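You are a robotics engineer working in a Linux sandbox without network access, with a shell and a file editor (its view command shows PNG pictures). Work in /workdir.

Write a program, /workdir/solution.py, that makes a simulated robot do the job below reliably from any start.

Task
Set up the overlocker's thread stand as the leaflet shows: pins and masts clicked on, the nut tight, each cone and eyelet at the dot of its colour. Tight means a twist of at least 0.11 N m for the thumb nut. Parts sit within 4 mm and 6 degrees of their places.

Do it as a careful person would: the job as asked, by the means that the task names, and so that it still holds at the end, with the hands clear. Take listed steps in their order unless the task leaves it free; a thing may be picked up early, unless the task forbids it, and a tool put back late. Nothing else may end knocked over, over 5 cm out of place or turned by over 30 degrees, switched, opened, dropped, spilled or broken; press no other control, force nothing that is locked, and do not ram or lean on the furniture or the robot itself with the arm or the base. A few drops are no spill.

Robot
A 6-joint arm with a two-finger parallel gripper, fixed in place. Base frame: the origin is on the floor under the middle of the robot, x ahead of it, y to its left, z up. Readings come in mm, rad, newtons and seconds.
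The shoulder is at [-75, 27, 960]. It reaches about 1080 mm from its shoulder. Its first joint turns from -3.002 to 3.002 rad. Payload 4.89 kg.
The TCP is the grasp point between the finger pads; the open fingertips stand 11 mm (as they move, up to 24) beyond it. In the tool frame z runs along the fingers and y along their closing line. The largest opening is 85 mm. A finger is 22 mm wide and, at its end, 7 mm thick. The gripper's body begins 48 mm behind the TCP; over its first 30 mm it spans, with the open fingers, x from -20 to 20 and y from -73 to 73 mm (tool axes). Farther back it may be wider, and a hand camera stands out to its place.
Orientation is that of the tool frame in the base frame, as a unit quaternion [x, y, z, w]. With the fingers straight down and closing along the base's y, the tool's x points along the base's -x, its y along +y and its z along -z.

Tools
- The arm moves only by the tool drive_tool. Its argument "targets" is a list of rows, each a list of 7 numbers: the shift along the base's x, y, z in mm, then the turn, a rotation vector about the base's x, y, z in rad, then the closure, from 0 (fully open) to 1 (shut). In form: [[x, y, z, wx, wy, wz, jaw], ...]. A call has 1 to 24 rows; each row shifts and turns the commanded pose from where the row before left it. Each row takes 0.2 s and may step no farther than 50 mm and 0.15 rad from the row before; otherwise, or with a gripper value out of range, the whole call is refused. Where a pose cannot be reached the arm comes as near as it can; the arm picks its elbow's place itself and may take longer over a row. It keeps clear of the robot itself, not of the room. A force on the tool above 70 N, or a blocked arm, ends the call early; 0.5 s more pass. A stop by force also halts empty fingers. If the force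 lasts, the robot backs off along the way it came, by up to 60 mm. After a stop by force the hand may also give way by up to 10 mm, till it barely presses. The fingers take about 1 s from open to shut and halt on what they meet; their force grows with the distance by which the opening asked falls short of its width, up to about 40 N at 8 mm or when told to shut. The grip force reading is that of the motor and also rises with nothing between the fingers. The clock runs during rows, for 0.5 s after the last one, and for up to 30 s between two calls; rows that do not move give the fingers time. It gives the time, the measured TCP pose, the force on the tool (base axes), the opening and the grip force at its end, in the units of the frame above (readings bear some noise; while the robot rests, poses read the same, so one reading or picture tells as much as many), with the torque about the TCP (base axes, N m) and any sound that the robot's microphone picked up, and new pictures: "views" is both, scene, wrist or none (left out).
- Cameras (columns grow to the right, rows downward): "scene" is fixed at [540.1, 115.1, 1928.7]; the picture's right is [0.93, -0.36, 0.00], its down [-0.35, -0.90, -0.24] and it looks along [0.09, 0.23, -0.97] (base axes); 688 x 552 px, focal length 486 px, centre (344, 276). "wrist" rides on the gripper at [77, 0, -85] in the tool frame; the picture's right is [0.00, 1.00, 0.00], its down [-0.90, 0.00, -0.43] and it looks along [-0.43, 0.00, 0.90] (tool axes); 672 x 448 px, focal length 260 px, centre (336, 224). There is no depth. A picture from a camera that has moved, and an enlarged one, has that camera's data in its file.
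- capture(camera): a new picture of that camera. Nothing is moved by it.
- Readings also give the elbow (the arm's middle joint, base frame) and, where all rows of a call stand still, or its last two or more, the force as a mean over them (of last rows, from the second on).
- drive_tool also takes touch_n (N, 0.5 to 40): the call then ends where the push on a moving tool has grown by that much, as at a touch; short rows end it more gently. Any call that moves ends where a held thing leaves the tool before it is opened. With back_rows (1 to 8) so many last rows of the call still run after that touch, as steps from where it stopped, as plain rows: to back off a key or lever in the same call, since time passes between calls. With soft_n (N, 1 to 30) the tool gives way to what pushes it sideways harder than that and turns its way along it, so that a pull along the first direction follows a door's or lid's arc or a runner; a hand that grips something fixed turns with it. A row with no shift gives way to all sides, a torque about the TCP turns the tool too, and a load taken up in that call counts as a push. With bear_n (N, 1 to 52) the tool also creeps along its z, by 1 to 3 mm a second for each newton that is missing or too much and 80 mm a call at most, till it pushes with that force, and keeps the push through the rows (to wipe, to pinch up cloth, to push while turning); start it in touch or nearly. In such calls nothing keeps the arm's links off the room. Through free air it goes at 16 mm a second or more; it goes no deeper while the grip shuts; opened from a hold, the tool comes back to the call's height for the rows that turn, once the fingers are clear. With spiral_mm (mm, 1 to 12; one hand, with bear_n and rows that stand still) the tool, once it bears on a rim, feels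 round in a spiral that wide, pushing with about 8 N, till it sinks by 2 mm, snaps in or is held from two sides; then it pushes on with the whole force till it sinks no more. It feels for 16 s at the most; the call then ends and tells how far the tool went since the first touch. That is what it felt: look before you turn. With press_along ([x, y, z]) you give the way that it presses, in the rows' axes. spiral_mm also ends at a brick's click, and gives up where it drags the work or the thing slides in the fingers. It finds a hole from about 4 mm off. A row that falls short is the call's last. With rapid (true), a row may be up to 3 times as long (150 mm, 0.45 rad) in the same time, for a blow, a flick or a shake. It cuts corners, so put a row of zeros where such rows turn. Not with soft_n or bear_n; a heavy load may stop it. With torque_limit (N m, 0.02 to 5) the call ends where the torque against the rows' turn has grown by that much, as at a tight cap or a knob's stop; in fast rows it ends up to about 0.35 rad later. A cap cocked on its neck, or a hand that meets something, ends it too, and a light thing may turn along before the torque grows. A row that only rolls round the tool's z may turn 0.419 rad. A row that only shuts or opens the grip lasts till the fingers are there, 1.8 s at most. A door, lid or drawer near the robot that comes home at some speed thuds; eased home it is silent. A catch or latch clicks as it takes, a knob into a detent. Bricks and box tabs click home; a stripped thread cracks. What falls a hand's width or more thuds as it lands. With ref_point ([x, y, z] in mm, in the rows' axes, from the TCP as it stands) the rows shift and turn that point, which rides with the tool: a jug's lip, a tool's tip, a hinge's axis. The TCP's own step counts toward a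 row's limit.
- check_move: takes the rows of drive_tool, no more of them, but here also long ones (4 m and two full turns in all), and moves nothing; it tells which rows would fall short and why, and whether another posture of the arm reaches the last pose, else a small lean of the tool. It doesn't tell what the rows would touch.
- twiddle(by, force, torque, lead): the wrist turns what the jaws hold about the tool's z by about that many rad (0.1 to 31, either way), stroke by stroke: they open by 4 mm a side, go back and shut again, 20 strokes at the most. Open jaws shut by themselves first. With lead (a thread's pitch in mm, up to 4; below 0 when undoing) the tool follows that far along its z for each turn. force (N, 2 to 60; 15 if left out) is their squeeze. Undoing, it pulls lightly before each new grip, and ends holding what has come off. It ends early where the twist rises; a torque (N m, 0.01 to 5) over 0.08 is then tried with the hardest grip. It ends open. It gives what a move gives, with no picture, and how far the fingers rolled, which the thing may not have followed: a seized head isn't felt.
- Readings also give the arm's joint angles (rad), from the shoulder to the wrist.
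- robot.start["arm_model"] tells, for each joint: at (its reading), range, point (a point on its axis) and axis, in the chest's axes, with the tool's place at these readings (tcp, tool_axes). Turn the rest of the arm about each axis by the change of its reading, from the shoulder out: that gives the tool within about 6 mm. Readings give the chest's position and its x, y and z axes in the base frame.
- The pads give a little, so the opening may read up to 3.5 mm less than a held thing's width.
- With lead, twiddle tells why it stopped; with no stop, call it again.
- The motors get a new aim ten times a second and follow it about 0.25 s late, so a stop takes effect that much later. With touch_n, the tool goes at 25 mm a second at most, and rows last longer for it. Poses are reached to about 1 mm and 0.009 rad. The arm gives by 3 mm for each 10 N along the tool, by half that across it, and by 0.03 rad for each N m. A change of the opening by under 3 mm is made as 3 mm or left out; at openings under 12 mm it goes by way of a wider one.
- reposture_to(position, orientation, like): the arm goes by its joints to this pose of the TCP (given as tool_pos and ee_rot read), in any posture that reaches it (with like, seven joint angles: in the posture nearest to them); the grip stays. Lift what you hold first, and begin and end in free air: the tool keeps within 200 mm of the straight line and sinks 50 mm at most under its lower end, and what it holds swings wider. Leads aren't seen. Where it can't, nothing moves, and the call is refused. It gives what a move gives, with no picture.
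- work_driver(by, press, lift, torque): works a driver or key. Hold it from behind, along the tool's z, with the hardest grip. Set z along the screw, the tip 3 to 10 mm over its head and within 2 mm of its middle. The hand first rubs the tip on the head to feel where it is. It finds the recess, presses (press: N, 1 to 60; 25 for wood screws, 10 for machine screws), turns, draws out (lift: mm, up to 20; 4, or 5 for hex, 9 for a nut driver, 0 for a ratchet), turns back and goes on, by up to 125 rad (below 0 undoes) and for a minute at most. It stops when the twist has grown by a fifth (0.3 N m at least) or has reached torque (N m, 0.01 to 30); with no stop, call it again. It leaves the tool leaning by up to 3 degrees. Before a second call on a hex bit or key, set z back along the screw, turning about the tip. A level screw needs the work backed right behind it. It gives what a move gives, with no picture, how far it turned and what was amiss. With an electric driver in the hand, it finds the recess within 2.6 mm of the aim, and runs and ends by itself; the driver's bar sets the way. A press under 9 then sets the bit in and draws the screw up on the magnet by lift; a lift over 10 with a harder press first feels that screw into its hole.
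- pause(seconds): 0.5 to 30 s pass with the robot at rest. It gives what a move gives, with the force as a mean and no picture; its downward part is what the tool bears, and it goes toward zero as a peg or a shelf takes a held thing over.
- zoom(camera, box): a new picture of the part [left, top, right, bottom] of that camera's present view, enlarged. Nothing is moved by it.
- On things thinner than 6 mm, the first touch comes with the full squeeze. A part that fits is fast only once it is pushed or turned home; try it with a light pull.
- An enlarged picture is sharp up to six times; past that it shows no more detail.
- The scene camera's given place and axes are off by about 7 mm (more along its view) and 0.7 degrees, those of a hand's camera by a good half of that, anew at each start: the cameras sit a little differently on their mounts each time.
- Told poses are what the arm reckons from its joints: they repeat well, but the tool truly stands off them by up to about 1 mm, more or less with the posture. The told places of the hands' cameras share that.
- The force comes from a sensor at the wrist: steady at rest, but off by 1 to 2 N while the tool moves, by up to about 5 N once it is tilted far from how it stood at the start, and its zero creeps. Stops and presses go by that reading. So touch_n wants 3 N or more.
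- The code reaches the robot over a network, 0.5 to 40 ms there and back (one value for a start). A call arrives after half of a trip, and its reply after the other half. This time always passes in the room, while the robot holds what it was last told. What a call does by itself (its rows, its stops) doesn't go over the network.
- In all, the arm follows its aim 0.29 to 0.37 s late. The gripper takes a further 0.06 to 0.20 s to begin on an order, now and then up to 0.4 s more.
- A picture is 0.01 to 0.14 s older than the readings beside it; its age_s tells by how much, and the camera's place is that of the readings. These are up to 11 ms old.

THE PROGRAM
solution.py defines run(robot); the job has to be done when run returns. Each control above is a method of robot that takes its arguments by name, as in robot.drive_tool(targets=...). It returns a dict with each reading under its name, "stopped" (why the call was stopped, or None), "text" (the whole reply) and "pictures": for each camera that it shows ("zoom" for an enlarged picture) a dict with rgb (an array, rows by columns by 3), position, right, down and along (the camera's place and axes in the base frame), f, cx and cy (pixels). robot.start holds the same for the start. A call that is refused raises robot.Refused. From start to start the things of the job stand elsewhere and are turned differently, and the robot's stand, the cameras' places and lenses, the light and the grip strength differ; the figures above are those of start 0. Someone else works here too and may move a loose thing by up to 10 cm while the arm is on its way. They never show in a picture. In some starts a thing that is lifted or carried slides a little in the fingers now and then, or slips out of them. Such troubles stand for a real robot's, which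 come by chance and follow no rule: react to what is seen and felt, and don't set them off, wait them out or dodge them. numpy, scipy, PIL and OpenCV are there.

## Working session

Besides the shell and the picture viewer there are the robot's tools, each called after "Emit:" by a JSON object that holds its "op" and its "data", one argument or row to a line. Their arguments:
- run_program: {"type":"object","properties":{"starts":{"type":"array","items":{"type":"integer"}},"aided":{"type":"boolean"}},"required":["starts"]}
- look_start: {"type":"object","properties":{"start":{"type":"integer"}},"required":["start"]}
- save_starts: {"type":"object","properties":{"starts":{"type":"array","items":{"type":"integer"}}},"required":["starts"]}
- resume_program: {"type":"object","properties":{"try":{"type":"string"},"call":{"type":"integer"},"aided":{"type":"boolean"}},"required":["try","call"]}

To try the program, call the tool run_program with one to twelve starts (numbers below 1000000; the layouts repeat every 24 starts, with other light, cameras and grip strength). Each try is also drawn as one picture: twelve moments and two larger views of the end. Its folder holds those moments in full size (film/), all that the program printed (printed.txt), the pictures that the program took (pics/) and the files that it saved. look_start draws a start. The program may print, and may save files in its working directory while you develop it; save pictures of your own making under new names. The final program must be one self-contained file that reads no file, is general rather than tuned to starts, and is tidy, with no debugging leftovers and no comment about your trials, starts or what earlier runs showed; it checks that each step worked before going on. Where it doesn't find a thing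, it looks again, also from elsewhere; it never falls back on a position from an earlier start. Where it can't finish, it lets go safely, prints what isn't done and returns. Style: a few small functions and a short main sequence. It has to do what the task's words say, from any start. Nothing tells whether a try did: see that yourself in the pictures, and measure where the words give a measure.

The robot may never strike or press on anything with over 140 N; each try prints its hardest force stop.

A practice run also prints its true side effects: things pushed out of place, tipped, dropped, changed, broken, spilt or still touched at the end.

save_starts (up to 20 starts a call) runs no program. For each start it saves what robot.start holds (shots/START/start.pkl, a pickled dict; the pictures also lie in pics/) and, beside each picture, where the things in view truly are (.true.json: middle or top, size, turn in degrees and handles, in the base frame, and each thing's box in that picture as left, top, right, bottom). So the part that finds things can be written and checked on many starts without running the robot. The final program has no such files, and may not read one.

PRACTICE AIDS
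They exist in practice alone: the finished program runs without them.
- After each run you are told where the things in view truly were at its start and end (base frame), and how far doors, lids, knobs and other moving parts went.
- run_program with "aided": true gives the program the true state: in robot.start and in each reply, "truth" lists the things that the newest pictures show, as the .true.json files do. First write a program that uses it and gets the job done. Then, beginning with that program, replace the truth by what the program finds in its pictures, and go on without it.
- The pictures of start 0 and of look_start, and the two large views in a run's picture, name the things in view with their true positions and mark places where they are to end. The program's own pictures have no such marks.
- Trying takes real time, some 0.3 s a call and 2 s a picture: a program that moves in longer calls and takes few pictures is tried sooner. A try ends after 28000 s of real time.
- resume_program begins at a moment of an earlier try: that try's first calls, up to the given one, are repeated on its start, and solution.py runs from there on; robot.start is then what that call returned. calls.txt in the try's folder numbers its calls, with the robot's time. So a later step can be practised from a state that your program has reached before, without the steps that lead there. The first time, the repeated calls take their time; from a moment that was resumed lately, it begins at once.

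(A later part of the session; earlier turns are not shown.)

Emit:
{"op": "run_program", "data": {
  "starts": [0,2,4,5,8,9,10,11],
  "aided": true
}}

```text
start 0: the program ran to its end; ended at 1514 s after 570 calls; force stops 0; side effects: none; picture: runs/026_start0/film.png
truly, at the start (base frame, mm): thread stand base middle [568.0, 531.0, 756.0], turned -134.0 degrees; cone holder middle [748.0, 224.0, 756.0], turned 35.0 degrees; thread cone middle [366.0, 761.0, 795.0], turned 20.0 degrees; cone holder middle [963.0, 339.0, 756.0], turned 159.0 degrees; thread cone middle [440.0, 621.0, 795.0], turned 67.0 degrees; cone holder middle [760.0, 49.0, 756.0], turned 125.0 degrees; thread cone middle [512.0, 722.0, 795.0], turned -62.0 degrees; cone holder middle [840.0, 436.0, 756.0], turned -170.0 degrees; thread cone middle [259.0, 732.0, 795.0], turned 147.0 degrees; thread guide bar middle [610.0, 200.0, 746.0], turned -42.0 degrees; long mast middle [1049.0, 206.0, 752.0], turned -146.0 degrees; mast extension middle [815.0, 139.0, 796.0], turned -14.0 degrees; spool pin middle [185.0, 657.0, 748.0], turned -75.0 degrees; spool pin middle [303.0, 612.0, 748.0], turned 159.0 degrees; spool pin middle [275.0, 541.0, 749.0], turned -144.0 degrees; spool pin middle [314.0, 472.0, 748.0], turned -144.0 degrees
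truly, at the end (base frame, mm): thread stand base middle [568.0, 531.0, 756.0], turned -134.0 degrees; cone holder middle [531.0, 513.0, 780.0], turned 66.0 degrees; thread cone middle [366.0, 761.0, 795.0], turned 20.0 degrees; cone holder middle [477.0, 456.0, 780.0], turned -119.0 degrees; thread cone middle [440.0, 621.0, 795.0], turned 67.0 degrees; cone holder middle [586.0, 568.0, 780.0], turned 75.0 degrees; thread cone middle [512.0, 722.0, 795.0], turned -62.0 degrees; cone holder middle [640.0, 624.0, 780.0], turned -154.0 degrees; thread cone middle [259.0, 732.0, 795.0], turned 147.0 degrees; thread guide bar middle [633.0, 468.0, 753.0], turned -136.0 degrees; long mast middle [604.0, 495.0, 815.0], turned -44.0 degrees; mast extension middle [604.0, 495.0, 911.0], turned 46.0 degrees; thumb nut middle [1027.0, 272.0, 748.0], turned 65.0 degrees
n seat cone holder []
      on seat cone holder [0.86 0.94 0.86]
      on seat cone holder []
      on seat cone holder [0.91]
@call 528 clock 1351.9 real 2628 cpu 1018
   look round [637.35 462.86 751.96] call 538
      sighting red [597.35 447.86 755.94] 0.49
      sighting red [592.35 447.86 803.94] 0.31
      sighting red [597.35 442.86 851.94] 0.20
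      sighting red [902.35 482.86 819.94] 0.13
      fits guide bar [array([0.71, 0.64, 0.71, 0.72], dtype=float32), array([0.72, 0.65, 0.71, 0.72], dtype=float32), array([0.72, 0.65, 0.71, 0.72], dtype=float32), array([0.42, 0.26, 0.25, 0.25])]
   sought guide bar 0.69 [638.13 463.67 751.32] slant 0 | true thread guide bar [-5.13  4.33  1.68] yaw -136.0 tilt 23 z [740.0, 765.0]
   settled [638.13 463.67 751.32] slant 0 astray True seat False | true thread guide bar [-5.13  4.33  1.68] yaw -136.0 tilt 23 z [740.0, 765.0]
      on seat mast extension [0.7  0.68 0.63]
      on seat cone holder []
      on seat cone holder [0.89]
      on seat cone holder []
      on seat cone holder [0.93]
Setback: there is no way to take the guide bar.
   last: taken
   look round [567.01 531.09 755.94] call 551
      on seat mast extension [0.68 0.75 0.71]
      on seat cone holder []
      on seat cone holder [0.88 0.93 0.88]
      on seat cone holder []
      on seat cone holder [0.91 0.94 0.92]
@call 558 clock 1449.7 real 2946 cpu 1215
   look round [638.13 463.67 751.32] call 568
      sighting red [598.13 448.67 763.94] 0.50
      sighting red [593.13 448.67 811.94] 0.28
      sighting red [598.13 443.67 859.94] 0.19
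      sighting red [868.13 478.67 835.94] 0.13
      fits guide bar [array([0.71, 0.65, 0.71, 0.72], dtype=float32), array([0.71, 0.65, 0.7 , 0.72], dtype=float32), array([0.71, 0.65, 0.71, 0.72], dtype=float32), array([0.34, 0.25, 0.25, 0.25])]
   sought guide bar 0.69 [637.38 462.83 751.33] slant 0 | true thread guide bar [-4.38  5.17  1.67] yaw -136.0 tilt 23 z [740.0, 765.0]
   settled [637.38 462.83 751.33] slant 0 astray True seat False | true thread guide bar [-4.38  5.17  1.67] yaw -136.0 tilt 23 z [740.0, 765.0]
      on seat mast extension [0.62 0.74 0.71 0.65]
      on seat cone holder []
      on seat cone holder [0.82 0.89]
      on seat cone holder []
      on seat cone holder []
Setback: there is no way to take the guide bar.
   last: taken
Not done: guide bar not on, thumb nut not on, yellow cone not on, green cone not on, red cone not on, blue cone not on.
end calls 570 real 3215 cpu 1402

start 2: the program ran to its end; ended at 1987 s after 856 calls; force stops 0; side effects: none; picture: runs/026_start2/film.png
truly, at the start (base frame, mm): thread stand base middle [592.0, 577.0, 756.0], turned -133.0 degrees; cone holder middle [726.0, 286.0, 756.0], turned 63.0 degrees; thread cone middle [490.0, 899.0, 795.0], turned 52.0 degrees; cone holder middle [822.0, 230.0, 756.0], turned -149.0 degrees; thread cone middle [409.0, 663.0, 795.0], turned -177.0 degrees; cone holder middle [779.0, 416.0, 756.0], turned -119.0 degrees; thread cone middle [545.0, 790.0, 795.0], turned -167.0 degrees; cone holder middle [839.0, 334.0, 756.0], turned 71.0 degrees; thread cone middle [279.0, 869.0, 795.0], turned 112.0 degrees; thread guide bar middle [663.0, 190.0, 746.0], turned -59.0 degrees; long mast middle [1010.0, 264.0, 752.0], turned -178.0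 degrees; mast extension middle [903.0, 244.0, 796.0], turned -48.0 degrees; spool pin middle [230.0, 760.0, 749.0], turned -50.0 degrees; spool pin middle [323.0, 743.0, 748.0], turned 106.0 degrees; spool pin middle [324.0, 529.0, 748.0], turned 166.0 degrees; spool pin middle [403.0, 444.0, 749.0], turned 36.0 degrees
truly, at the end (base frame, mm): thread stand base middle [650.0, 568.0, 756.0], turned -112.0 degrees; thread cone middle [683.0, 682.0, 807.0], turned 163.0 degrees; cone holder middle [624.0, 537.0, 780.0], turned -96.0 degrees; thread cone middle [652.0, 610.0, 807.0], turned 6.0 degrees; cone holder middle [595.0, 464.0, 780.0], turned -76.0 degrees; thread cone middle [623.0, 537.0, 807.0], turned 155.0 degrees; thread cone middle [594.0, 465.0, 807.0], turned 59.0 degrees; thread guide bar middle [691.0, 552.0, 950.0], turned -116.0 degrees; long mast middle [698.0, 549.0, 815.0], turned 156.0 degrees; mast extension middle [698.0, 549.0, 911.0], turned 154.0 degrees; thumb nut middle [698.0, 549.0, 964.0], turned -178.0 degrees
]
   confirm green cone 0.93 [0.45 0.79] | true thread cone [0.82 0.2  0.23] yaw 44.0 tilt 0 z [740.0, 850.0]
   grip 48.3 slip [-0.03 -0.35  0.13] [-0.03 -0.32 -0.14] force [-0.1, 0.0, 1.4]
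   route 9 nodes of 332 least 25 lows [ 43  61  81 103 128]
   hold 0.90 slide -0.3 | true thread cone [ 0.74 -0.45  0.3 ] yaw 7.0 tilt 0 z [834.0, 944.0]
   base 0.97 [ 0.96 -0.27  0.11]
   touch [-0.01  0.58 -0.08] [0.1, 0.3, 2.2] [-0.06, 0.07, 0.03]
   base 0.98 [1.43 0.34 0.42]
   confirm green cone 0.87 [-0.29  0.44] | true thread cone [-0.95  0.46  0.23] yaw 6.0 tilt 0 z [752.0, 862.0]
@call 815 clock 1903.3 real 2739 cpu 429
   examine red cone 0.87 [545.1  790.39 794.77] moved [-1.56 -0.22  0.  ] | true thread cone [-0.1  -0.39  0.23] yaw -167.0 tilt 0 z [740.0, 850.0]
   plan red cone cost 15 w 48 askew 0.0 up 1 seat True lean 20->20 q [0.88 1.07 0.85 2.27 1.6  0.09] -> [0.64 0.74 1.46 2.51 1.74 0.48]
   confirm red cone 0.89 [-0.01  0.07] | true thread cone [-0.1  -0.39  0.23] yaw -167.0 tilt 0 z [740.0, 850.0]
   grip 48.3 slip [-0.15  0.06 -0.27] [-0.09  0.02  0.11] force [-1.0, 0.1, 1.6]
   route 10 nodes of 450 least 21 lows [44 35 55 74 89]
   hold 0.91 slide -0.5 | true thread cone [-0.54  0.15  0.73] yaw 156.0 tilt 0 z [834.0, 944.0]
   base 0.98 [-0.2  -0.14 -0.18]
   touch [ 0.52 -0.69 -0.57] [-0.1, 0.7, 1.8] [-0.09, -0.01, 0.02]
   base 0.98 [ 0.96 -0.44  0.16]
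   confirm red cone 0.89 [-0.37  0.39] | true thread cone [-1.04  0.18  0.23] yaw 155.0 tilt 0 z [752.0, 862.0]
@call 836 clock 1941.9 real 2785 cpu 435
   examine blue cone 0.94 [279.11 869.6  794.77] moved [-3.02  0.85  0.  ] | true thread cone [-0.11 -0.6   0.23] yaw 112.0 tilt 0 z [740.0, 850.0]
   plan blue cone cost 15 w 48 askew 0.0 up 1 seat True lean 20->20 q [1.19 0.99 1.02 2.35 1.62 0.13] -> [0.58 0.61 1.71 2.63 1.72 0.42]
   confirm blue cone 0.95 [-0.81 -0.37] | true thread cone [-0.11 -0.6   0.23] yaw 112.0 tilt 0 z [740.0, 850.0]
   grip 48.3 slip [ 0.08 -0.17 -0.67] [ 0.16  0.04 -0.19] force [-0.5, 0.1, 1.5]
   route 17 nodes of 1019 least 20 lows [ 44  59  41  53  65  43  51  58 127]
   hold 0.90 slide -0.9 | true thread cone [-1.38 -0.08  0.44] yaw 60.0 tilt 0 z [834.0, 945.0]
   base 0.98 [ 0.97 -0.04 -0.02]
   touch [-0.13  0.09 -0.98] [0.4, 0.6, 2.5] [-0.02, 0.07, 0.02]
   base 0.98 [-0.13  0.13 -0.01]
   confirm blue cone 0.90 [-0.6   0.84] | true thread cone [-1.15  0.2   0.23] yaw 59.0 tilt 0 z [752.0, 862.0]
The thread stand is set up.
end calls 856 real 2836 cpu 442

start 4: the program ran to its end; ended at 1392 s after 628 calls; force stops 0; side effects: none; picture: runs/026_start4/film.png
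truly, at the start (base frame, mm): thread stand base middle [659.0, 526.0, 756.0], turned -59.0 degrees; cone holder middle [766.0, 202.0, 756.0], turned 2.0 degrees; thread cone middle [366.0, 818.0, 795.0], turned 148.0 degrees; cone holder middle [937.0, 267.0, 756.0], turned 119.0 degrees; thread cone middle [430.0, 475.0, 795.0], turned 146.0 degrees; cone holder middle [605.0, 324.0, 756.0], turned -167.0 degrees; thread cone middle [443.0, 700.0, 795.0], turned 135.0 degrees; cone holder middle [795.0, 309.0, 756.0], turned 176.0 degrees; thread cone middle [286.0, 661.0, 795.0], turned -40.0 degrees; thread guide bar middle [574.0, 230.0, 746.0], turned -46.0 degrees; long mast middle [1010.0, 187.0, 752.0], turned 162.0 degrees; mast extension middle [901.0, 192.0, 796.0], turned -51.0 degrees; spool pin middle [186.0, 607.0, 748.0], turned -71.0 degrees; spool pin middle [228.0, 537.0, 748.0], turned -46.0 degrees; spool pin middle [327.0, 528.0, 748.0], turned -42.0 degrees; spool pin middle [473.0, 382.0, 749.0], turned 106.0 degrees
truly, at the end (base frame, mm): thread stand base middle [659.0, 526.0, 756.0], turned -59.0 degrees; cone holder middle [628.0, 553.0, 780.0], turned 77.0 degrees; thread cone middle [366.0, 818.0, 795.0], turned 148.0 degrees; cone holder middle [667.0, 484.0, 780.0], turned -105.0 degrees; thread cone middle [430.0, 475.0, 795.0], turned 146.0 degrees; cone holder middle [149.0, 697.0, 763.0], turned -33.0 degrees; thread cone middle [443.0, 700.0, 795.0], turned 135.0 degrees; cone holder middle [588.0, 620.0, 780.0], turned -138.0 degrees; thread cone middle [286.0, 661.0, 795.0], turned -40.0 degrees; thread guide bar middle [574.0, 230.0, 746.0], turned -46.0 degrees; long mast middle [1010.0, 187.0, 752.0], turned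 162.0 degrees; mast extension middle [901.0, 192.0, 796.0], turned -51.0 degrees; spool pin middle [588.0, 620.0, 785.0], turned 166.0 degrees; spool pin middle [707.0, 419.0, 785.0], turned -23.0 degrees; spool pin middle [667.0, 485.0, 785.0], turned -166.0 degrees; spool pin middle [628.0, 553.0, 785.0], turned -147.0 degrees
85] moved [0.06 0.38 0.  ] | true cone holder [-0.37 -0.19 -0.85] yaw -33.0 tilt 98 z [729.0, 797.0]
   plan cone holder cost 364 w 50 askew 0.0 up -0 seat False lean 2->2 q [1.25 0.77 1.49 2.23 1.56 0.21] -> [1.25 0.77 1.49 2.23 1.56 0.2 ]
   confirm cone holder 0.95 [-0.17  0.06] | true cone holder [-0.37 -0.19 -0.85] yaw -33.0 tilt 98 z [729.0, 797.0]
   grip 48.4 slip [0.46 0.38 0.08] [-0.36  0.3  -0.45] force [0.7, -0.3, 0.0]
   route 2 nodes of 2 least 25 lows [25]
   down [ 0.15  0.2  -0.2 ]
@call 588 clock 1325.5 real 1640 cpu 313
   examine cone holder 0.96 [148.64 697.3  763.85] moved [-0.2  -0.01  0.  ] | true cone holder [ 0.36 -0.3  -0.85] yaw -32.0 tilt 98 z [729.0, 797.0]
   plan cone holder cost 363 w 50 askew 0.0 up -0 seat False lean 2->2 q [1.25 0.77 1.49 2.23 1.56 0.19] -> [1.25 0.77 1.49 2.23 1.56 0.2 ]
   confirm cone holder 0.95 [-0.25  0.24] | true cone holder [ 0.36 -0.3  -0.85] yaw -32.0 tilt 98 z [729.0, 797.0]
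   grip 48.4 slip [-0.18  0.46  0.68] [ 0.26 -0.26 -0.02] force [0.9, 0.1, -0.1]
   route 2 nodes of 2 least 25 lows [25]
   down [0.38 0.31 0.  ]
@call 601 clock 1346.4 real 1659 cpu 314
   examine cone holder 0.96 [149.25 697.83 763.85] moved [0.12 0.47 0.  ] | true cone holder [-0.25  0.17 -0.85] yaw -33.0 tilt 98 z [729.0, 797.0]
   plan cone holder cost 364 w 50 askew 0.0 up -0 seat False lean 2->2 q [1.25 0.78 1.49 2.23 1.56 0.21] -> [1.25 0.77 1.49 2.23 1.56 0.2 ]
   confirm cone holder 0.95 [-0.33 -0.03] | true cone holder [-0.25  0.17 -0.85] yaw -33.0 tilt 98 z [729.0, 797.0]
   grip 48.4 slip [ 0.09 -0.56 -1.02] [-0.02 -0.03  0.06] force [1.1, -0.3, -0.2]
   route 2 nodes of 2 least 25 lows [25]
   down [-0.25 -0.33  0.  ]
@call 614 clock 1367.8 real 1680 cpu 316
   examine cone holder 0.96 [148.58 696.98 763.85] moved [0.07 0.25 0.  ] | true cone holder [ 0.42  0.02 -0.85] yaw -32.0 tilt 98 z [729.0, 797.0]
   plan cone holder cost 363 w 50 askew 0.0 up -0 seat False lean 2->2 q [1.25 0.77 1.49 2.23 1.56 0.2 ] -> [1.25 0.77 1.49 2.23 1.56 0.2 ]
   confirm cone holder 0.95 [-0.2  -0.24] | true cone holder [ 0.42  0.02 -0.85] yaw -32.0 tilt 98 z [729.0, 797.0]
   grip 48.4 slip [ 0.37  0.08 -0.12] [-0.33  0.06  0.19] force [0.7, -0.1, 0.0]
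   route 2 nodes of 2 least 25 lows [26]
   down [0.41 0.16 0.1 ]
Not done: cone holder not on, long mast not on, mast extension not on, guide bar not on, thumb nut not on, yellow cone not on, green cone not on, red cone not on, blue cone not on.
end calls 628 real 1704 cpu 318

start 5: the program ran to its end; ended at 1756 s after 737 calls; force stops 0; side effects: none; picture: runs/026_start5/film.png
truly, at the start (base frame, mm): thread stand base middle [608.0, 559.0, 756.0], turned -46.0 degrees; cone holder middle [961.0, 366.0, 756.0], turned -51.0 degrees; thread cone middle [300.0, 953.0, 795.0], turned -139.0 degrees; cone holder middle [754.0, 279.0, 756.0], turned -12.0 degrees; thread cone middle [332.0, 700.0, 795.0], turned 174.0 degrees; cone holder middle [871.0, 481.0, 756.0], turned -37.0 degrees; thread cone middle [499.0, 783.0, 795.0], turned 71.0 degrees; cone holder middle [829.0, 97.0, 756.0], turned 29.0 degrees; thread cone middle [278.0, 796.0, 795.0], turned 148.0 degrees; thread guide bar middle [500.0, 434.0, 746.0], turned 136.0 degrees; long mast middle [951.0, 177.0, 752.0], turned -86.0 degrees; mast extension middle [878.0, 290.0, 796.0], turned -29.0 degrees; spool pin middle [116.0, 763.0, 748.0], turned 179.0 degrees; spool pin middle [220.0, 719.0, 748.0], turned 170.0 degrees; spool pin middle [260.0, 618.0, 748.0], turned -127.0 degrees; spool pin middle [378.0, 587.0, 748.0], turned -120.0 degrees
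truly, at the end (base frame, mm): thread stand base middle [608.0, 559.0, 756.0], turned -46.0 degrees; cone holder middle [680.0, 466.0, 780.0], turned -81.0 degrees; thread cone middle [519.0, 633.0, 807.0], turned -170.0 degrees; cone holder middle [517.0, 633.0, 780.0], turned -12.0 degrees; thread cone middle [573.0, 578.0, 807.0], turned 162.0 degrees; cone holder middle [626.0, 522.0, 780.0], turned -53.0 degrees; thread cone middle [626.0, 522.0, 807.0], turned 101.0 degrees; cone holder middle [572.0, 577.0, 780.0], turned -119.0 degrees; thread cone middle [682.0, 466.0, 807.0], turned -180.0 degrees; thread guide bar middle [639.0, 590.0, 950.0], turned -45.0 degrees; long mast middle [644.0, 595.0, 815.0], turned -46.0 degrees; mast extension middle [644.0, 595.0, 911.0], turned 45.0 degrees; thumb nut middle [644.0, 595.0, 964.0], turned 3.0 degrees
lder []
@call 694 clock 1624.9 real 2373 cpu 355
   look round [519.11 385.06 775.04] call 704
      sighting blue [514.11 380.06 772.79] 0.60
      sighting blue [534.11 390.06 812.79] 0.51
      sighting blue [479.11 365.06 748.79] 0.48
      sighting blue [489.11 375.06 812.79] 0.30
      fits blue cone [array([0.91, 0.79, 0.79, 0.89], dtype=float32), array([0.91, 0.79, 0.79, 0.89], dtype=float32), array([0.9 , 0.79, 0.78, 0.9 ], dtype=float32), array([0.9 , 0.79, 0.78, 0.89], dtype=float32)]
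   sought blue cone 0.84 [512.53 380.27 768.65] slant 98 | true thread cone [-0.53  0.73 -1.65] yaw 107.0 tilt 97 z [715.0, 818.0]
   settled [512.53 380.27 767.13] slant 97 astray False seat False | true thread cone [-0.53  0.73 -0.13] yaw 107.0 tilt 97 z [715.0, 818.0]
      on seat red cone [0.9]
      on seat green cone [0.86 0.87]
      on seat yellow cone [0.84]
      on seat thumb nut []
      on seat cone holder []
   examine blue cone 0.94 [512.94 380.98 767.13] moved [0.42 0.71 0.  ] | true thread cone [-0.94  0.02 -0.13] yaw 107.0 tilt 97 z [715.0, 818.0]
   plan blue cone cost 291 w 48 askew 0.0 up 1 seat False lean 42->55 q [0.5  0.74 2.35 3.82 1.62 0.06] -> [0.08 1.21 0.5  0.8  1.22 0.26]
   confirm blue cone 0.92 [-0.26 -0.38] | true thread cone [-0.94  0.02 -0.13] yaw 107.0 tilt 97 z [715.0, 818.0]
   grip 47.6 slip [ 0.24  0.36 -0.88] [-0.2   0.08 -0.01] force [-1.7, -0.4, 0.6]
   route 22 nodes of 757 least 19 lows [21 42 31 31 43 35 39 56 52 59 43]
   down [-0.12 -0.06 -0.5 ]
@call 717 clock 1713.4 real 2513 cpu 391
   examine blue cone 0.97 [702.37 270.37 795.54] moved [-1.45  0.11  0.  ] | true thread cone [ 0.63  0.63 -0.54] yaw 116.0 tilt 0 z [740.0, 850.0]
   plan blue cone cost 16 w 48 askew 0.0 up 1 seat True lean 20->20 q [0.21 0.59 1.79 2.73 1.58 0.03] -> [ 0.38  0.72  1.47  2.4   1.3  -0.89]
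   confirm blue cone 0.95 [1.11 0.35] | true thread cone [ 0.63  0.63 -0.54] yaw 116.0 tilt 0 z [740.0, 850.0]
   grip 47.2 slip [-0.53  0.24 -0.15] [-0.16  0.1   0.11] force [-1.2, 0.1, 1.0]
   route 9 nodes of 370 least 25 lows [ 43  60  80 102 127]
   hold 0.93 slide -0.4 | true thread cone [-0.97  0.02  0.23] yaw -180.0 tilt 0 z [833.0, 944.0]
   base 0.98 [ 0.02 -0.03 -0.03]
   touch [ 0.83  0.57 -0.58] [-0.3, -0.6, 0.2] [0.15, -0.05, 0.04]
   base 0.98 [-0.38 -0.09  0.01]
   confirm blue cone 0.85 [ 0.93 -0.38] | true thread cone [ 1.29  0.69 -0.54] yaw -180.0 tilt 0 z [752.0, 862.0]
The thread stand is set up.
end calls 737 real 2563 cpu 399

start 8: the program ran to its end; ended at 1301 s after 617 calls; force stops 0; side effects: none; picture: runs/026_start8/film.png
truly, at the start (base frame, mm): thread stand base middle [558.0, -409.0, 756.0], turned -137.0 degrees; cone holder middle [307.0, -540.0, 756.0], turned 85.0 degrees; thread cone middle [946.0, -180.0, 795.0], turned -84.0 degrees; cone holder middle [340.0, -818.0, 756.0], turned -12.0 degrees; thread cone middle [685.0, -188.0, 795.0], turned -139.0 degrees; cone holder middle [435.0, -298.0, 756.0], turned 113.0 degrees; thread cone middle [864.0, -265.0, 795.0], turned -115.0 degrees; cone holder middle [461.0, -694.0, 756.0], turned -131.0 degrees; thread cone middle [824.0, -107.0, 795.0], turned 176.0 degrees; thread guide bar middle [253.0, -402.0, 746.0], turned 40.0 degrees; long mast middle [272.0, -682.0, 752.0], turned -141.0 degrees; mast extension middle [379.0, -619.0, 796.0], turned -136.0 degrees; spool pin middle [748.0, 28.0, 748.0], turned 79.0 degrees; spool pin middle [715.0, -90.0, 748.0], turned 178.0 degrees; spool pin middle [650.0, -34.0, 748.0], turned 134.0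 degrees; spool pin middle [475.0, -207.0, 749.0], turned -82.0 degrees
truly, at the end (base frame, mm): thread stand base middle [558.0, -409.0, 756.0], turned -137.0 degrees; cone holder middle [634.0, -320.0, 780.0], turned 144.0 degrees; thread cone middle [946.0, -180.0, 795.0], turned -84.0 degrees; cone holder middle [577.0, -373.0, 780.0], turned 60.0 degrees; thread cone middle [685.0, -188.0, 795.0], turned -139.0 degrees; cone holder middle [520.0, -426.0, 780.0], turned 83.0 degrees; thread cone middle [864.0, -265.0, 795.0], turned -115.0 degrees; cone holder middle [759.0, 30.0, 763.0], turned 83.0 degrees; thread cone middle [824.0, -107.0, 795.0], turned 176.0 degrees; thread guide bar middle [253.0, -402.0, 746.0], turned 40.0 degrees; long mast middle [272.0, -682.0, 752.0], turned -141.0 degrees; mast extension middle [379.0, -619.0, 796.0], turned -136.0 degrees; spool pin middle [463.0, -480.0, 785.0], turned -17.0 degrees; thumb nut middle [231.0, -569.0, 748.0], turned 6.0 degrees
0.66 -0.1  -0.93] yaw 83.0 tilt 98 z [724.0, 802.0]
   plan cone holder cost 360 w 50 askew 0.0 up -0 seat False lean 2->2 q [-0.15  0.76  1.51  2.24  1.58 -0.15] -> [-0.15  0.77  1.5   2.23  1.58 -0.15]
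   confirm cone holder 0.95 [ 0.17 -0.33] | true cone holder [ 0.66 -0.1  -0.93] yaw 83.0 tilt 98 z [724.0, 802.0]
   grip 48.8 slip [ 0.35 -0.09 -0.2 ] [-0.01 -0.05 -0.29] force [1.4, -0.2, -1.2]
   route 2 nodes of 2 least 25 lows [25]
   down [-0.58 -0.14 -0.2 ]
@call 577 clock 1235.7 real 1590 cpu 254
   examine cone holder 0.96 [758.02  29.14 763.93] moved [0.48 0.14 0.  ] | true cone holder [ 0.98 -0.14 -0.93] yaw 83.0 tilt 98 z [724.0, 802.0]
   plan cone holder cost 360 w 50 askew 0.0 up -0 seat False lean 2->2 q [-0.15  0.77  1.5   2.23  1.58 -0.16] -> [-0.15  0.77  1.5   2.23  1.58 -0.15]
   confirm cone holder 0.94 [ 0.29 -0.53] | true cone holder [ 0.98 -0.14 -0.93] yaw 83.0 tilt 98 z [724.0, 802.0]
   grip 48.8 slip [0.17 0.05 0.1 ] [0.02 0.06 0.51] force [2.0, -0.8, -0.9]
   route 2 nodes of 2 least 25 lows [26]
   down [-0.   -0.44  0.1 ]
@call 590 clock 1256.6 real 1612 cpu 256
   examine cone holder 0.96 [758.1   28.54 763.93] moved [-0.02 -0.3   0.  ] | true cone holder [ 0.9   0.46 -0.93] yaw 82.0 tilt 98 z [724.0, 802.0]
   plan cone holder cost 360 w 50 askew 0.0 up -0 seat False lean 2->2 q [-0.15  0.77  1.5   2.23  1.58 -0.13] -> [-0.15  0.77  1.5   2.23  1.58 -0.15]
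   confirm cone holder 0.94 [-0.05 -0.47] | true cone holder [ 0.9   0.46 -0.93] yaw 82.0 tilt 98 z [724.0, 802.0]
   grip 48.8 slip [-0.2  -0.12  0.2 ] [-0.13  0.18  0.04] force [0.7, -0.9, 0.8]
   route 2 nodes of 2 least 25 lows [25]
   down [ 0.67  0.36 -0.3 ]
@call 603 clock 1277.3 real 1632 cpu 257
   examine cone holder 0.95 [758.56  29.58 763.93] moved [-0.23  0.12  0.  ] | true cone holder [ 0.44  0.42 -0.93] yaw 83.0 tilt 98 z [724.0, 802.0]
   plan cone holder cost 360 w 50 askew 0.0 up -0 seat False lean 2->2 q [-0.15  0.77  1.5   2.23  1.58 -0.15] -> [-0.15  0.77  1.5   2.23  1.58 -0.15]
   confirm cone holder 0.94 [-0.09 -0.23] | true cone holder [ 0.44  0.42 -0.93] yaw 83.0 tilt 98 z [724.0, 802.0]
   grip 48.8 slip [ 0.03 -0.38 -0.  ] [-0.01  0.06 -0.19] force [1.3, -1.0, -0.4]
   route 2 nodes of 2 least 25 lows [25]
   down [-0.07  0.46 -0.1 ]
Not done: cone holder not on, long mast not on, mast extension not on, guide bar not on, thumb nut not on, yellow cone not on, green cone not on, red cone not on, blue cone not on.
end calls 617 real 1653 cpu 258

start 9: the program ran to its end; ended at 1308 s after 620 calls; force stops 0; side effects: none; picture: runs/026_start9/film.png
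truly, at the start (base frame, mm): thread stand base middle [681.0, 585.0, 756.0], turned -131.0 degrees; cone holder middle [764.0, 271.0, 756.0], turned -118.0 degrees; thread cone middle [506.0, 809.0, 795.0], turned 83.0 degrees; cone holder middle [795.0, -17.0, 756.0], turned -147.0 degrees; thread cone middle [392.0, 590.0, 795.0], turned 35.0 degrees; cone holder middle [1023.0, 91.0, 756.0], turned 103.0 degrees; thread cone middle [540.0, 678.0, 795.0], turned -49.0 degrees; cone holder middle [652.0, 334.0, 756.0], turned -143.0 degrees; thread cone middle [352.0, 768.0, 795.0], turned -167.0 degrees; thread guide bar middle [817.0, 387.0, 746.0], turned 143.0 degrees; long mast middle [846.0, 189.0, 752.0], turned -180.0 degrees; mast extension middle [948.0, 153.0, 796.0], turned -57.0 degrees; spool pin middle [274.0, 583.0, 748.0], turned -124.0 degrees; spool pin middle [351.0, 502.0, 748.0], turned 110.0 degrees; spool pin middle [404.0, 438.0, 749.0], turned -149.0 degrees; spool pin middle [554.0, 313.0, 749.0], turned 60.0 degrees
truly, at the end (base frame, mm): thread stand base middle [681.0, 585.0, 756.0], turned -131.0 degrees; cone holder middle [697.0, 623.0, 780.0], turned -84.0 degrees; thread cone middle [506.0, 809.0, 795.0], turned 83.0 degrees; cone holder middle [749.0, 682.0, 780.0], turned -98.0 degrees; thread cone middle [392.0, 590.0, 795.0], turned 35.0 degrees; cone holder middle [256.0, 655.0, 763.0], turned 143.0 degrees; thread cone middle [540.0, 678.0, 795.0], turned -49.0 degrees; cone holder middle [646.0, 565.0, 780.0], turned -123.0 degrees; thread cone middle [352.0, 768.0, 795.0], turned -167.0 degrees; thread guide bar middle [817.0, 387.0, 746.0], turned 143.0 degrees; long mast middle [846.0, 189.0, 752.0], turned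 -180.0 degrees; mast extension middle [948.0, 153.0, 796.0], turned -57.0 degrees; spool pin middle [594.0, 506.0, 785.0], turned 172.0 degrees; spool pin middle [645.0, 565.0, 785.0], turned -163.0 degrees; spool pin middle [748.0, 682.0, 785.0], turned 46.0 degrees; thumb nut middle [806.0, 70.0, 748.0], turned 149.0 degrees
2  -1.09] yaw 143.0 tilt 98 z [729.0, 797.0]
   plan cone holder cost 357 w 50 askew 0.0 up -0 seat False lean 2->2 q [ 1.09  0.74  1.56  2.26  1.58 -0.31] -> [ 1.09  0.74  1.56  2.26  1.58 -0.31]
   confirm cone holder 0.95 [-0.71  0.18] | true cone holder [-0.05  0.2  -1.09] yaw 143.0 tilt 98 z [729.0, 797.0]
   grip 48.7 slip [-0.18  0.11 -0.25] [-0.14 -0.33 -0.27] force [-0.9, 0.4, -0.2]
   route 2 nodes of 2 least 25 lows [26]
   down [-0.44 -0.45  0.  ]
@call 580 clock 1240.6 real 1558 cpu 247
   examine cone holder 0.95 [255.36 654.31 764.09] moved [0.29 0.27 0.  ] | true cone holder [-0.36  0.69 -1.09] yaw 144.0 tilt 98 z [729.0, 797.0]
   plan cone holder cost 357 w 50 askew 0.0 up -0 seat False lean 2->2 q [ 1.09  0.74  1.56  2.26  1.58 -0.31] -> [ 1.09  0.74  1.56  2.26  1.58 -0.31]
   confirm cone holder 0.95 [-0.53  0.15] | true cone holder [-0.36  0.69 -1.09] yaw 144.0 tilt 98 z [729.0, 797.0]
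   grip 48.7 slip [-0.18 -0.7   0.55] [ 0.05 -0.01 -0.25] force [-0.9, 0.7, -0.4]
   route 2 nodes of 2 least 25 lows [25]
   down [-0.2  -0.06 -0.4 ]
@call 593 clock 1261.8 real 1579 cpu 249
   examine cone holder 0.96 [255.65 654.9  764.09] moved [0.32 0.49 0.  ] | true cone holder [ 0.35  0.1  -1.09] yaw 144.0 tilt 98 z [729.0, 797.0]
   plan cone holder cost 357 w 50 askew 0.0 up -0 seat False lean 2->2 q [ 1.09  0.74  1.56  2.26  1.58 -0.32] -> [ 1.09  0.74  1.56  2.26  1.58 -0.31]
   confirm cone holder 0.94 [-0.16 -0.2 ] | true cone holder [ 0.35  0.1  -1.09] yaw 144.0 tilt 98 z [729.0, 797.0]
   grip 48.7 slip [0.53 0.31 0.75] [-0.34  0.26 -0.35] force [-0.9, 0.9, 0.0]
   route 2 nodes of 2 least 25 lows [26]
   down [-0.4  -0.05 -0.1 ]
@call 606 clock 1283.1 real 1603 cpu 251
   examine cone holder 0.96 [255.64 654.39 764.09] moved [ 0.49 -0.04  0.  ] | true cone holder [ 0.36  0.61 -1.09] yaw 144.0 tilt 98 z [729.0, 797.0]
   plan cone holder cost 357 w 50 askew 0.0 up -0 seat False lean 2->2 q [ 1.09  0.74  1.56  2.26  1.58 -0.32] -> [ 1.09  0.74  1.56  2.26  1.58 -0.31]
   confirm cone holder 0.94 [-0.34 -0.3 ] | true cone holder [ 0.36  0.61 -1.09] yaw 144.0 tilt 98 z [729.0, 797.0]
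   grip 48.7 slip [-0.36 -0.48 -0.35] [-0.19  0.09  0.2 ] force [-1.0, 1.0, -0.6]
   route 2 nodes of 2 least 25 lows [25]
   down [-0.23 -0.34 -0.2 ]
Not done: cone holder not on, long mast not on, mast extension not on, guide bar not on, thumb nut not on, yellow cone not on, green cone not on, red cone not on, blue cone not on.
end calls 620 real 1626 cpu 253

start 10: the program ran to its end; ended at 2641 s after 809 calls; force stops 0; side effects: none; picture: runs/026_start10/film.png
truly, at the start (base frame, mm): thread stand base middle [492.0, 541.0, 756.0], turned 34.0 degrees; cone holder middle [849.0, 57.0, 756.0], turned -28.0 degrees; thread cone middle [307.0, 811.0, 795.0], turned 34.0 degrees; cone holder middle [763.0, 139.0, 756.0], turned 38.0 degrees; thread cone middle [319.0, 643.0, 795.0], turned 40.0 degrees; cone holder middle [533.0, 307.0, 756.0], turned -42.0 degrees; thread cone middle [485.0, 770.0, 795.0], turned -103.0 degrees; cone holder middle [920.0, 292.0, 756.0], turned 50.0 degrees; thread cone middle [164.0, 710.0, 795.0], turned -39.0 degrees; thread guide bar middle [659.0, 268.0, 746.0], turned 41.0 degrees; long mast middle [835.0, 234.0, 752.0], turned 108.0 degrees; mast extension middle [728.0, 233.0, 796.0], turned -30.0 degrees; spool pin middle [99.0, 652.0, 748.0], turned -149.0 degrees; spool pin middle [163.0, 555.0, 748.0], turned -110.0 degrees; spool pin middle [241.0, 563.0, 749.0], turned 51.0 degrees; spool pin middle [293.0, 444.0, 748.0], turned -120.0 degrees
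truly, at the end (base frame, mm): thread stand base middle [492.0, 541.0, 756.0], turned 34.0 degrees; cone holder middle [403.0, 465.0, 780.0], turned 31.0 degrees; thread cone middle [307.0, 811.0, 795.0], turned 34.0 degrees; cone holder middle [597.0, 595.0, 780.0], turned 72.0 degrees; thread cone middle [319.0, 643.0, 795.0], turned 40.0 degrees; cone holder middle [532.0, 552.0, 780.0], turned 80.0 degrees; thread cone middle [485.0, 770.0, 795.0], turned -103.0 degrees; cone holder middle [466.0, 508.0, 780.0], turned 63.0 degrees; thread cone middle [164.0, 710.0, 795.0], turned -39.0 degrees; thread guide bar middle [659.0, 268.0, 746.0], turned 41.0 degrees; long mast middle [464.0, 583.0, 815.0], turned -147.0 degrees; mast extension middle [504.0, 523.0, 808.0], turned 33.0 degrees; thumb nut middle [630.0, 124.0, 748.0], turned -37.0 degrees
6 773.18] 0.11
      sighting black [655.68 553.56 813.18] 0.11
      sighting black [675.68 523.56 853.18] 0.11
      sighting black [960.68 343.56 813.18] 0.10
      fits mast extension [array([0.25, 0.35, 0.29, 0.34]), array([0.25, 0.41, 0.25, 0.27]), array([0.25, 0.43, 0.25, 0.27]), array([0.29, 0.37, 0.29, 0.28], dtype=float32)]
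      on seat long mast [0.39]
      on seat cone holder []
      on seat cone holder []
      on seat cone holder []
      on seat cone holder []
   look round [777.68  80.56 741.18] call 780
   follow guide bar 0.54 [ 3.  -1.5]
   follow guide bar 0.67 [ 1.5 -1.5]
      sighting black [907.68 -24.44 765.18] 0.21
      sighting black [852.68 -74.44 773.18] 0.19
      sighting black [542.68 110.56 757.18] 0.18
      sighting black [872.68 -24.44 805.18] 0.17
      fits mast extension [array([0.32, 0.36, 0.34, 0.37]), array([0.32, 0.37, 0.23, 0.38], dtype=float32), array([0.25, 0.39, 0.32, 0.33]), array([0.36, 0.37, 0.26, 0.35], dtype=float32)]
      on seat long mast []
      on seat cone holder []
      on seat cone holder []
      on seat cone holder []
      on seat cone holder []
   look round [ 63.68 815.56 741.18] call 791
      sighting black [ 73.68 935.56 813.18] 0.20
      sighting black [ 88.68 970.56 765.18] 0.20
      sighting black [ 38.68 920.56 789.18] 0.17
      sighting black [-76.32 755.56 853.18] 0.16
      fits mast extension [array([0.47, 0.42, 0.38, 0.43], dtype=float32), array([0.46, 0.42, 0.36, 0.41], dtype=float32), array([0.46, 0.42, 0.38, 0.42], dtype=float32), array([0.33, 0.36, 0.37, 0.32], dtype=float32)]
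      on seat long mast []
      on seat cone holder []
      on seat cone holder []
      on seat cone holder []
      on seat cone holder []
Setback: no mast extension is to be seen.
   last: taken
   look round [492.76 541.51 757.18] call 802
   follow guide bar 0.59 [-3.  -1.5]
      sighting black [507.76 516.51 773.18] 0.44
      sighting black [497.76 511.51 821.18] 0.32
      sighting black [437.76 466.51 773.18] 0.27
      sighting black [567.76 566.51 781.18] 0.27
      fits mast extension [array([0.56, 0.33, 0.54, 0.58]), array([0.43, 0.31, 0.44, 0.56]), array([0.4 , 0.44, 0.39, 0.45], dtype=float32), array([0.36, 0.45, 0.38, 0.31])]
      on seat long mast [0.78 0.87 0.78 0.82]
      on seat cone holder []
      on seat cone holder [0.87 0.87]
      on seat cone holder []
      on seat cone holder [0.81 0.82]
@call 809 clock 2640.5 real 3725 cpu 1080
end calls 809 real 3725 cpu 1080

start 11: the program ran to its end; ended at 1733 s after 682 calls; force stops 0; side effects: none; picture: runs/026_start11/film.png
truly, at the start (base frame, mm): thread stand base middle [659.0, 328.0, 756.0], turned -42.0 degrees; cone holder middle [644.0, 130.0, 756.0], turned 63.0 degrees; thread cone middle [501.0, 741.0, 795.0], turned -52.0 degrees; cone holder middle [770.0, -53.0, 756.0], turned -71.0 degrees; thread cone middle [451.0, 536.0, 795.0], turned 25.0 degrees; cone holder middle [1042.0, 174.0, 756.0], turned 109.0 degrees; thread cone middle [591.0, 656.0, 795.0], turned 105.0 degrees; cone holder middle [746.0, 433.0, 756.0], turned -37.0 degrees; thread cone middle [412.0, 625.0, 795.0], turned 134.0 degrees; thread guide bar middle [850.0, -3.0, 746.0], turned 136.0 degrees; long mast middle [902.0, 186.0, 752.0], turned -39.0 degrees; mast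 extension middle [889.0, 111.0, 796.0], turned -9.0 degrees; spool pin middle [333.0, 520.0, 748.0], turned -107.0 degrees; spool pin middle [250.0, 494.0, 749.0], turned 168.0 degrees; spool pin middle [375.0, 397.0, 749.0], turned -15.0 degrees; spool pin middle [495.0, 251.0, 749.0], turned -64.0 degrees
truly, at the end (base frame, mm): thread stand base middle [659.0, 328.0, 756.0], turned -42.0 degrees; cone holder middle [738.0, 240.0, 780.0], turned 67.0 degrees; thread cone middle [501.0, 741.0, 795.0], turned -52.0 degrees; cone holder middle [563.0, 397.0, 780.0], turned -41.0 degrees; thread cone middle [451.0, 536.0, 795.0], turned 25.0 degrees; cone holder middle [622.0, 344.0, 780.0], turned 113.0 degrees; thread cone middle [591.0, 656.0, 795.0], turned 105.0 degrees; cone holder middle [680.0, 292.0, 780.0], turned -63.0 degrees; thread cone middle [412.0, 625.0, 795.0], turned 134.0 degrees; thread guide bar middle [580.0, 270.0, 753.0], turned -34.0 degrees; long mast middle [693.0, 366.0, 815.0], turned -132.0 degrees; mast extension middle [693.0, 366.0, 911.0], turned 139.0 degrees; thumb nut middle [1089.0, 44.0, 748.0], turned 149.0 degrees
at mast extension [0.84 0.83 0.74]
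      on seat cone holder []
      on seat cone holder [0.93]
      on seat cone holder [0.94 0.94]
      on seat cone holder [0.92 0.92]
@call 643 clock 1582.7 real 2862 cpu 1006
   look round [583.08 275.74 751.12] call 652
      sighting red [608.08 235.74 755.33] 0.41
      sighting red [603.08 255.74 803.33] 0.24
      sighting red [573.08 250.74 867.33] 0.20
      sighting red [653.08 260.74 835.33] 0.11
      fits guide bar [array([0.68, 0.56, 0.67, 0.53], dtype=float32), array([0.68, 0.56, 0.67, 0.53], dtype=float32), array([ 0.26, -0.17,  0.33,  0.21]), array([0.3 , 0.42, 0.3 , 0.44])]
   sought guide bar 0.61 [583.35 275.61 752.08] slant 2 | true thread guide bar [-3.35 -5.61  0.92] yaw -34.0 tilt 14 z [739.0, 767.0]
   settled [583.35 275.61 752.08] slant 0 astray True seat False | true thread guide bar [-3.35 -5.61  0.92] yaw -34.0 tilt 14 z [739.0, 767.0]
      on seat mast extension [0.65]
      on seat cone holder []
      on seat cone holder []
      on seat cone holder [0.8]
      on seat cone holder []
Setback: there is no way to take the guide bar.
   last: taken
   look round [660.   328.13 755.33] call 664
      on seat mast extension [0.81 0.69 0.84 0.76]
      on seat cone holder []
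      on seat cone holder [0.92 0.93]
      on seat cone holder [0.94 0.94]
      on seat cone holder [0.91 0.92]
@call 671 clock 1674.4 real 3168 cpu 1209
   look round [583.35 275.61 752.08] call 680
      sighting red [608.35 235.61 755.33] 0.41
      sighting red [603.35 255.61 803.33] 0.24
      sighting red [583.35 245.61 843.33] 0.19
      sighting red [653.35 260.61 835.33] 0.11
      fits guide bar [array([0.68, 0.56, 0.67, 0.52], dtype=float32), array([0.68, 0.56, 0.68, 0.53], dtype=float32), array([0.68, 0.55, 0.67, 0.52], dtype=float32), array([0.31, 0.3 , 0.33, 0.5 ])]
   sought guide bar 0.61 [583.26 275.72 751.06] slant 2 | true thread guide bar [-3.26 -5.72  1.94] yaw -34.0 tilt 14 z [739.0, 767.0]
   settled [583.26 275.72 751.06] slant 2 astray True seat False | true thread guide bar [-3.26 -5.72  1.94] yaw -34.0 tilt 14 z [739.0, 767.0]
      on seat mast extension [0.64]
      on seat cone holder []
      on seat cone holder []
      on seat cone holder [0.78]
      on seat cone holder []
Setback: there is no way to take the guide bar.
   last: taken
Not done: guide bar not on, thumb nut not on, yellow cone not on, green cone not on, red cone not on, blue cone not on.
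end calls 682 real 3435 cpu 1424
```

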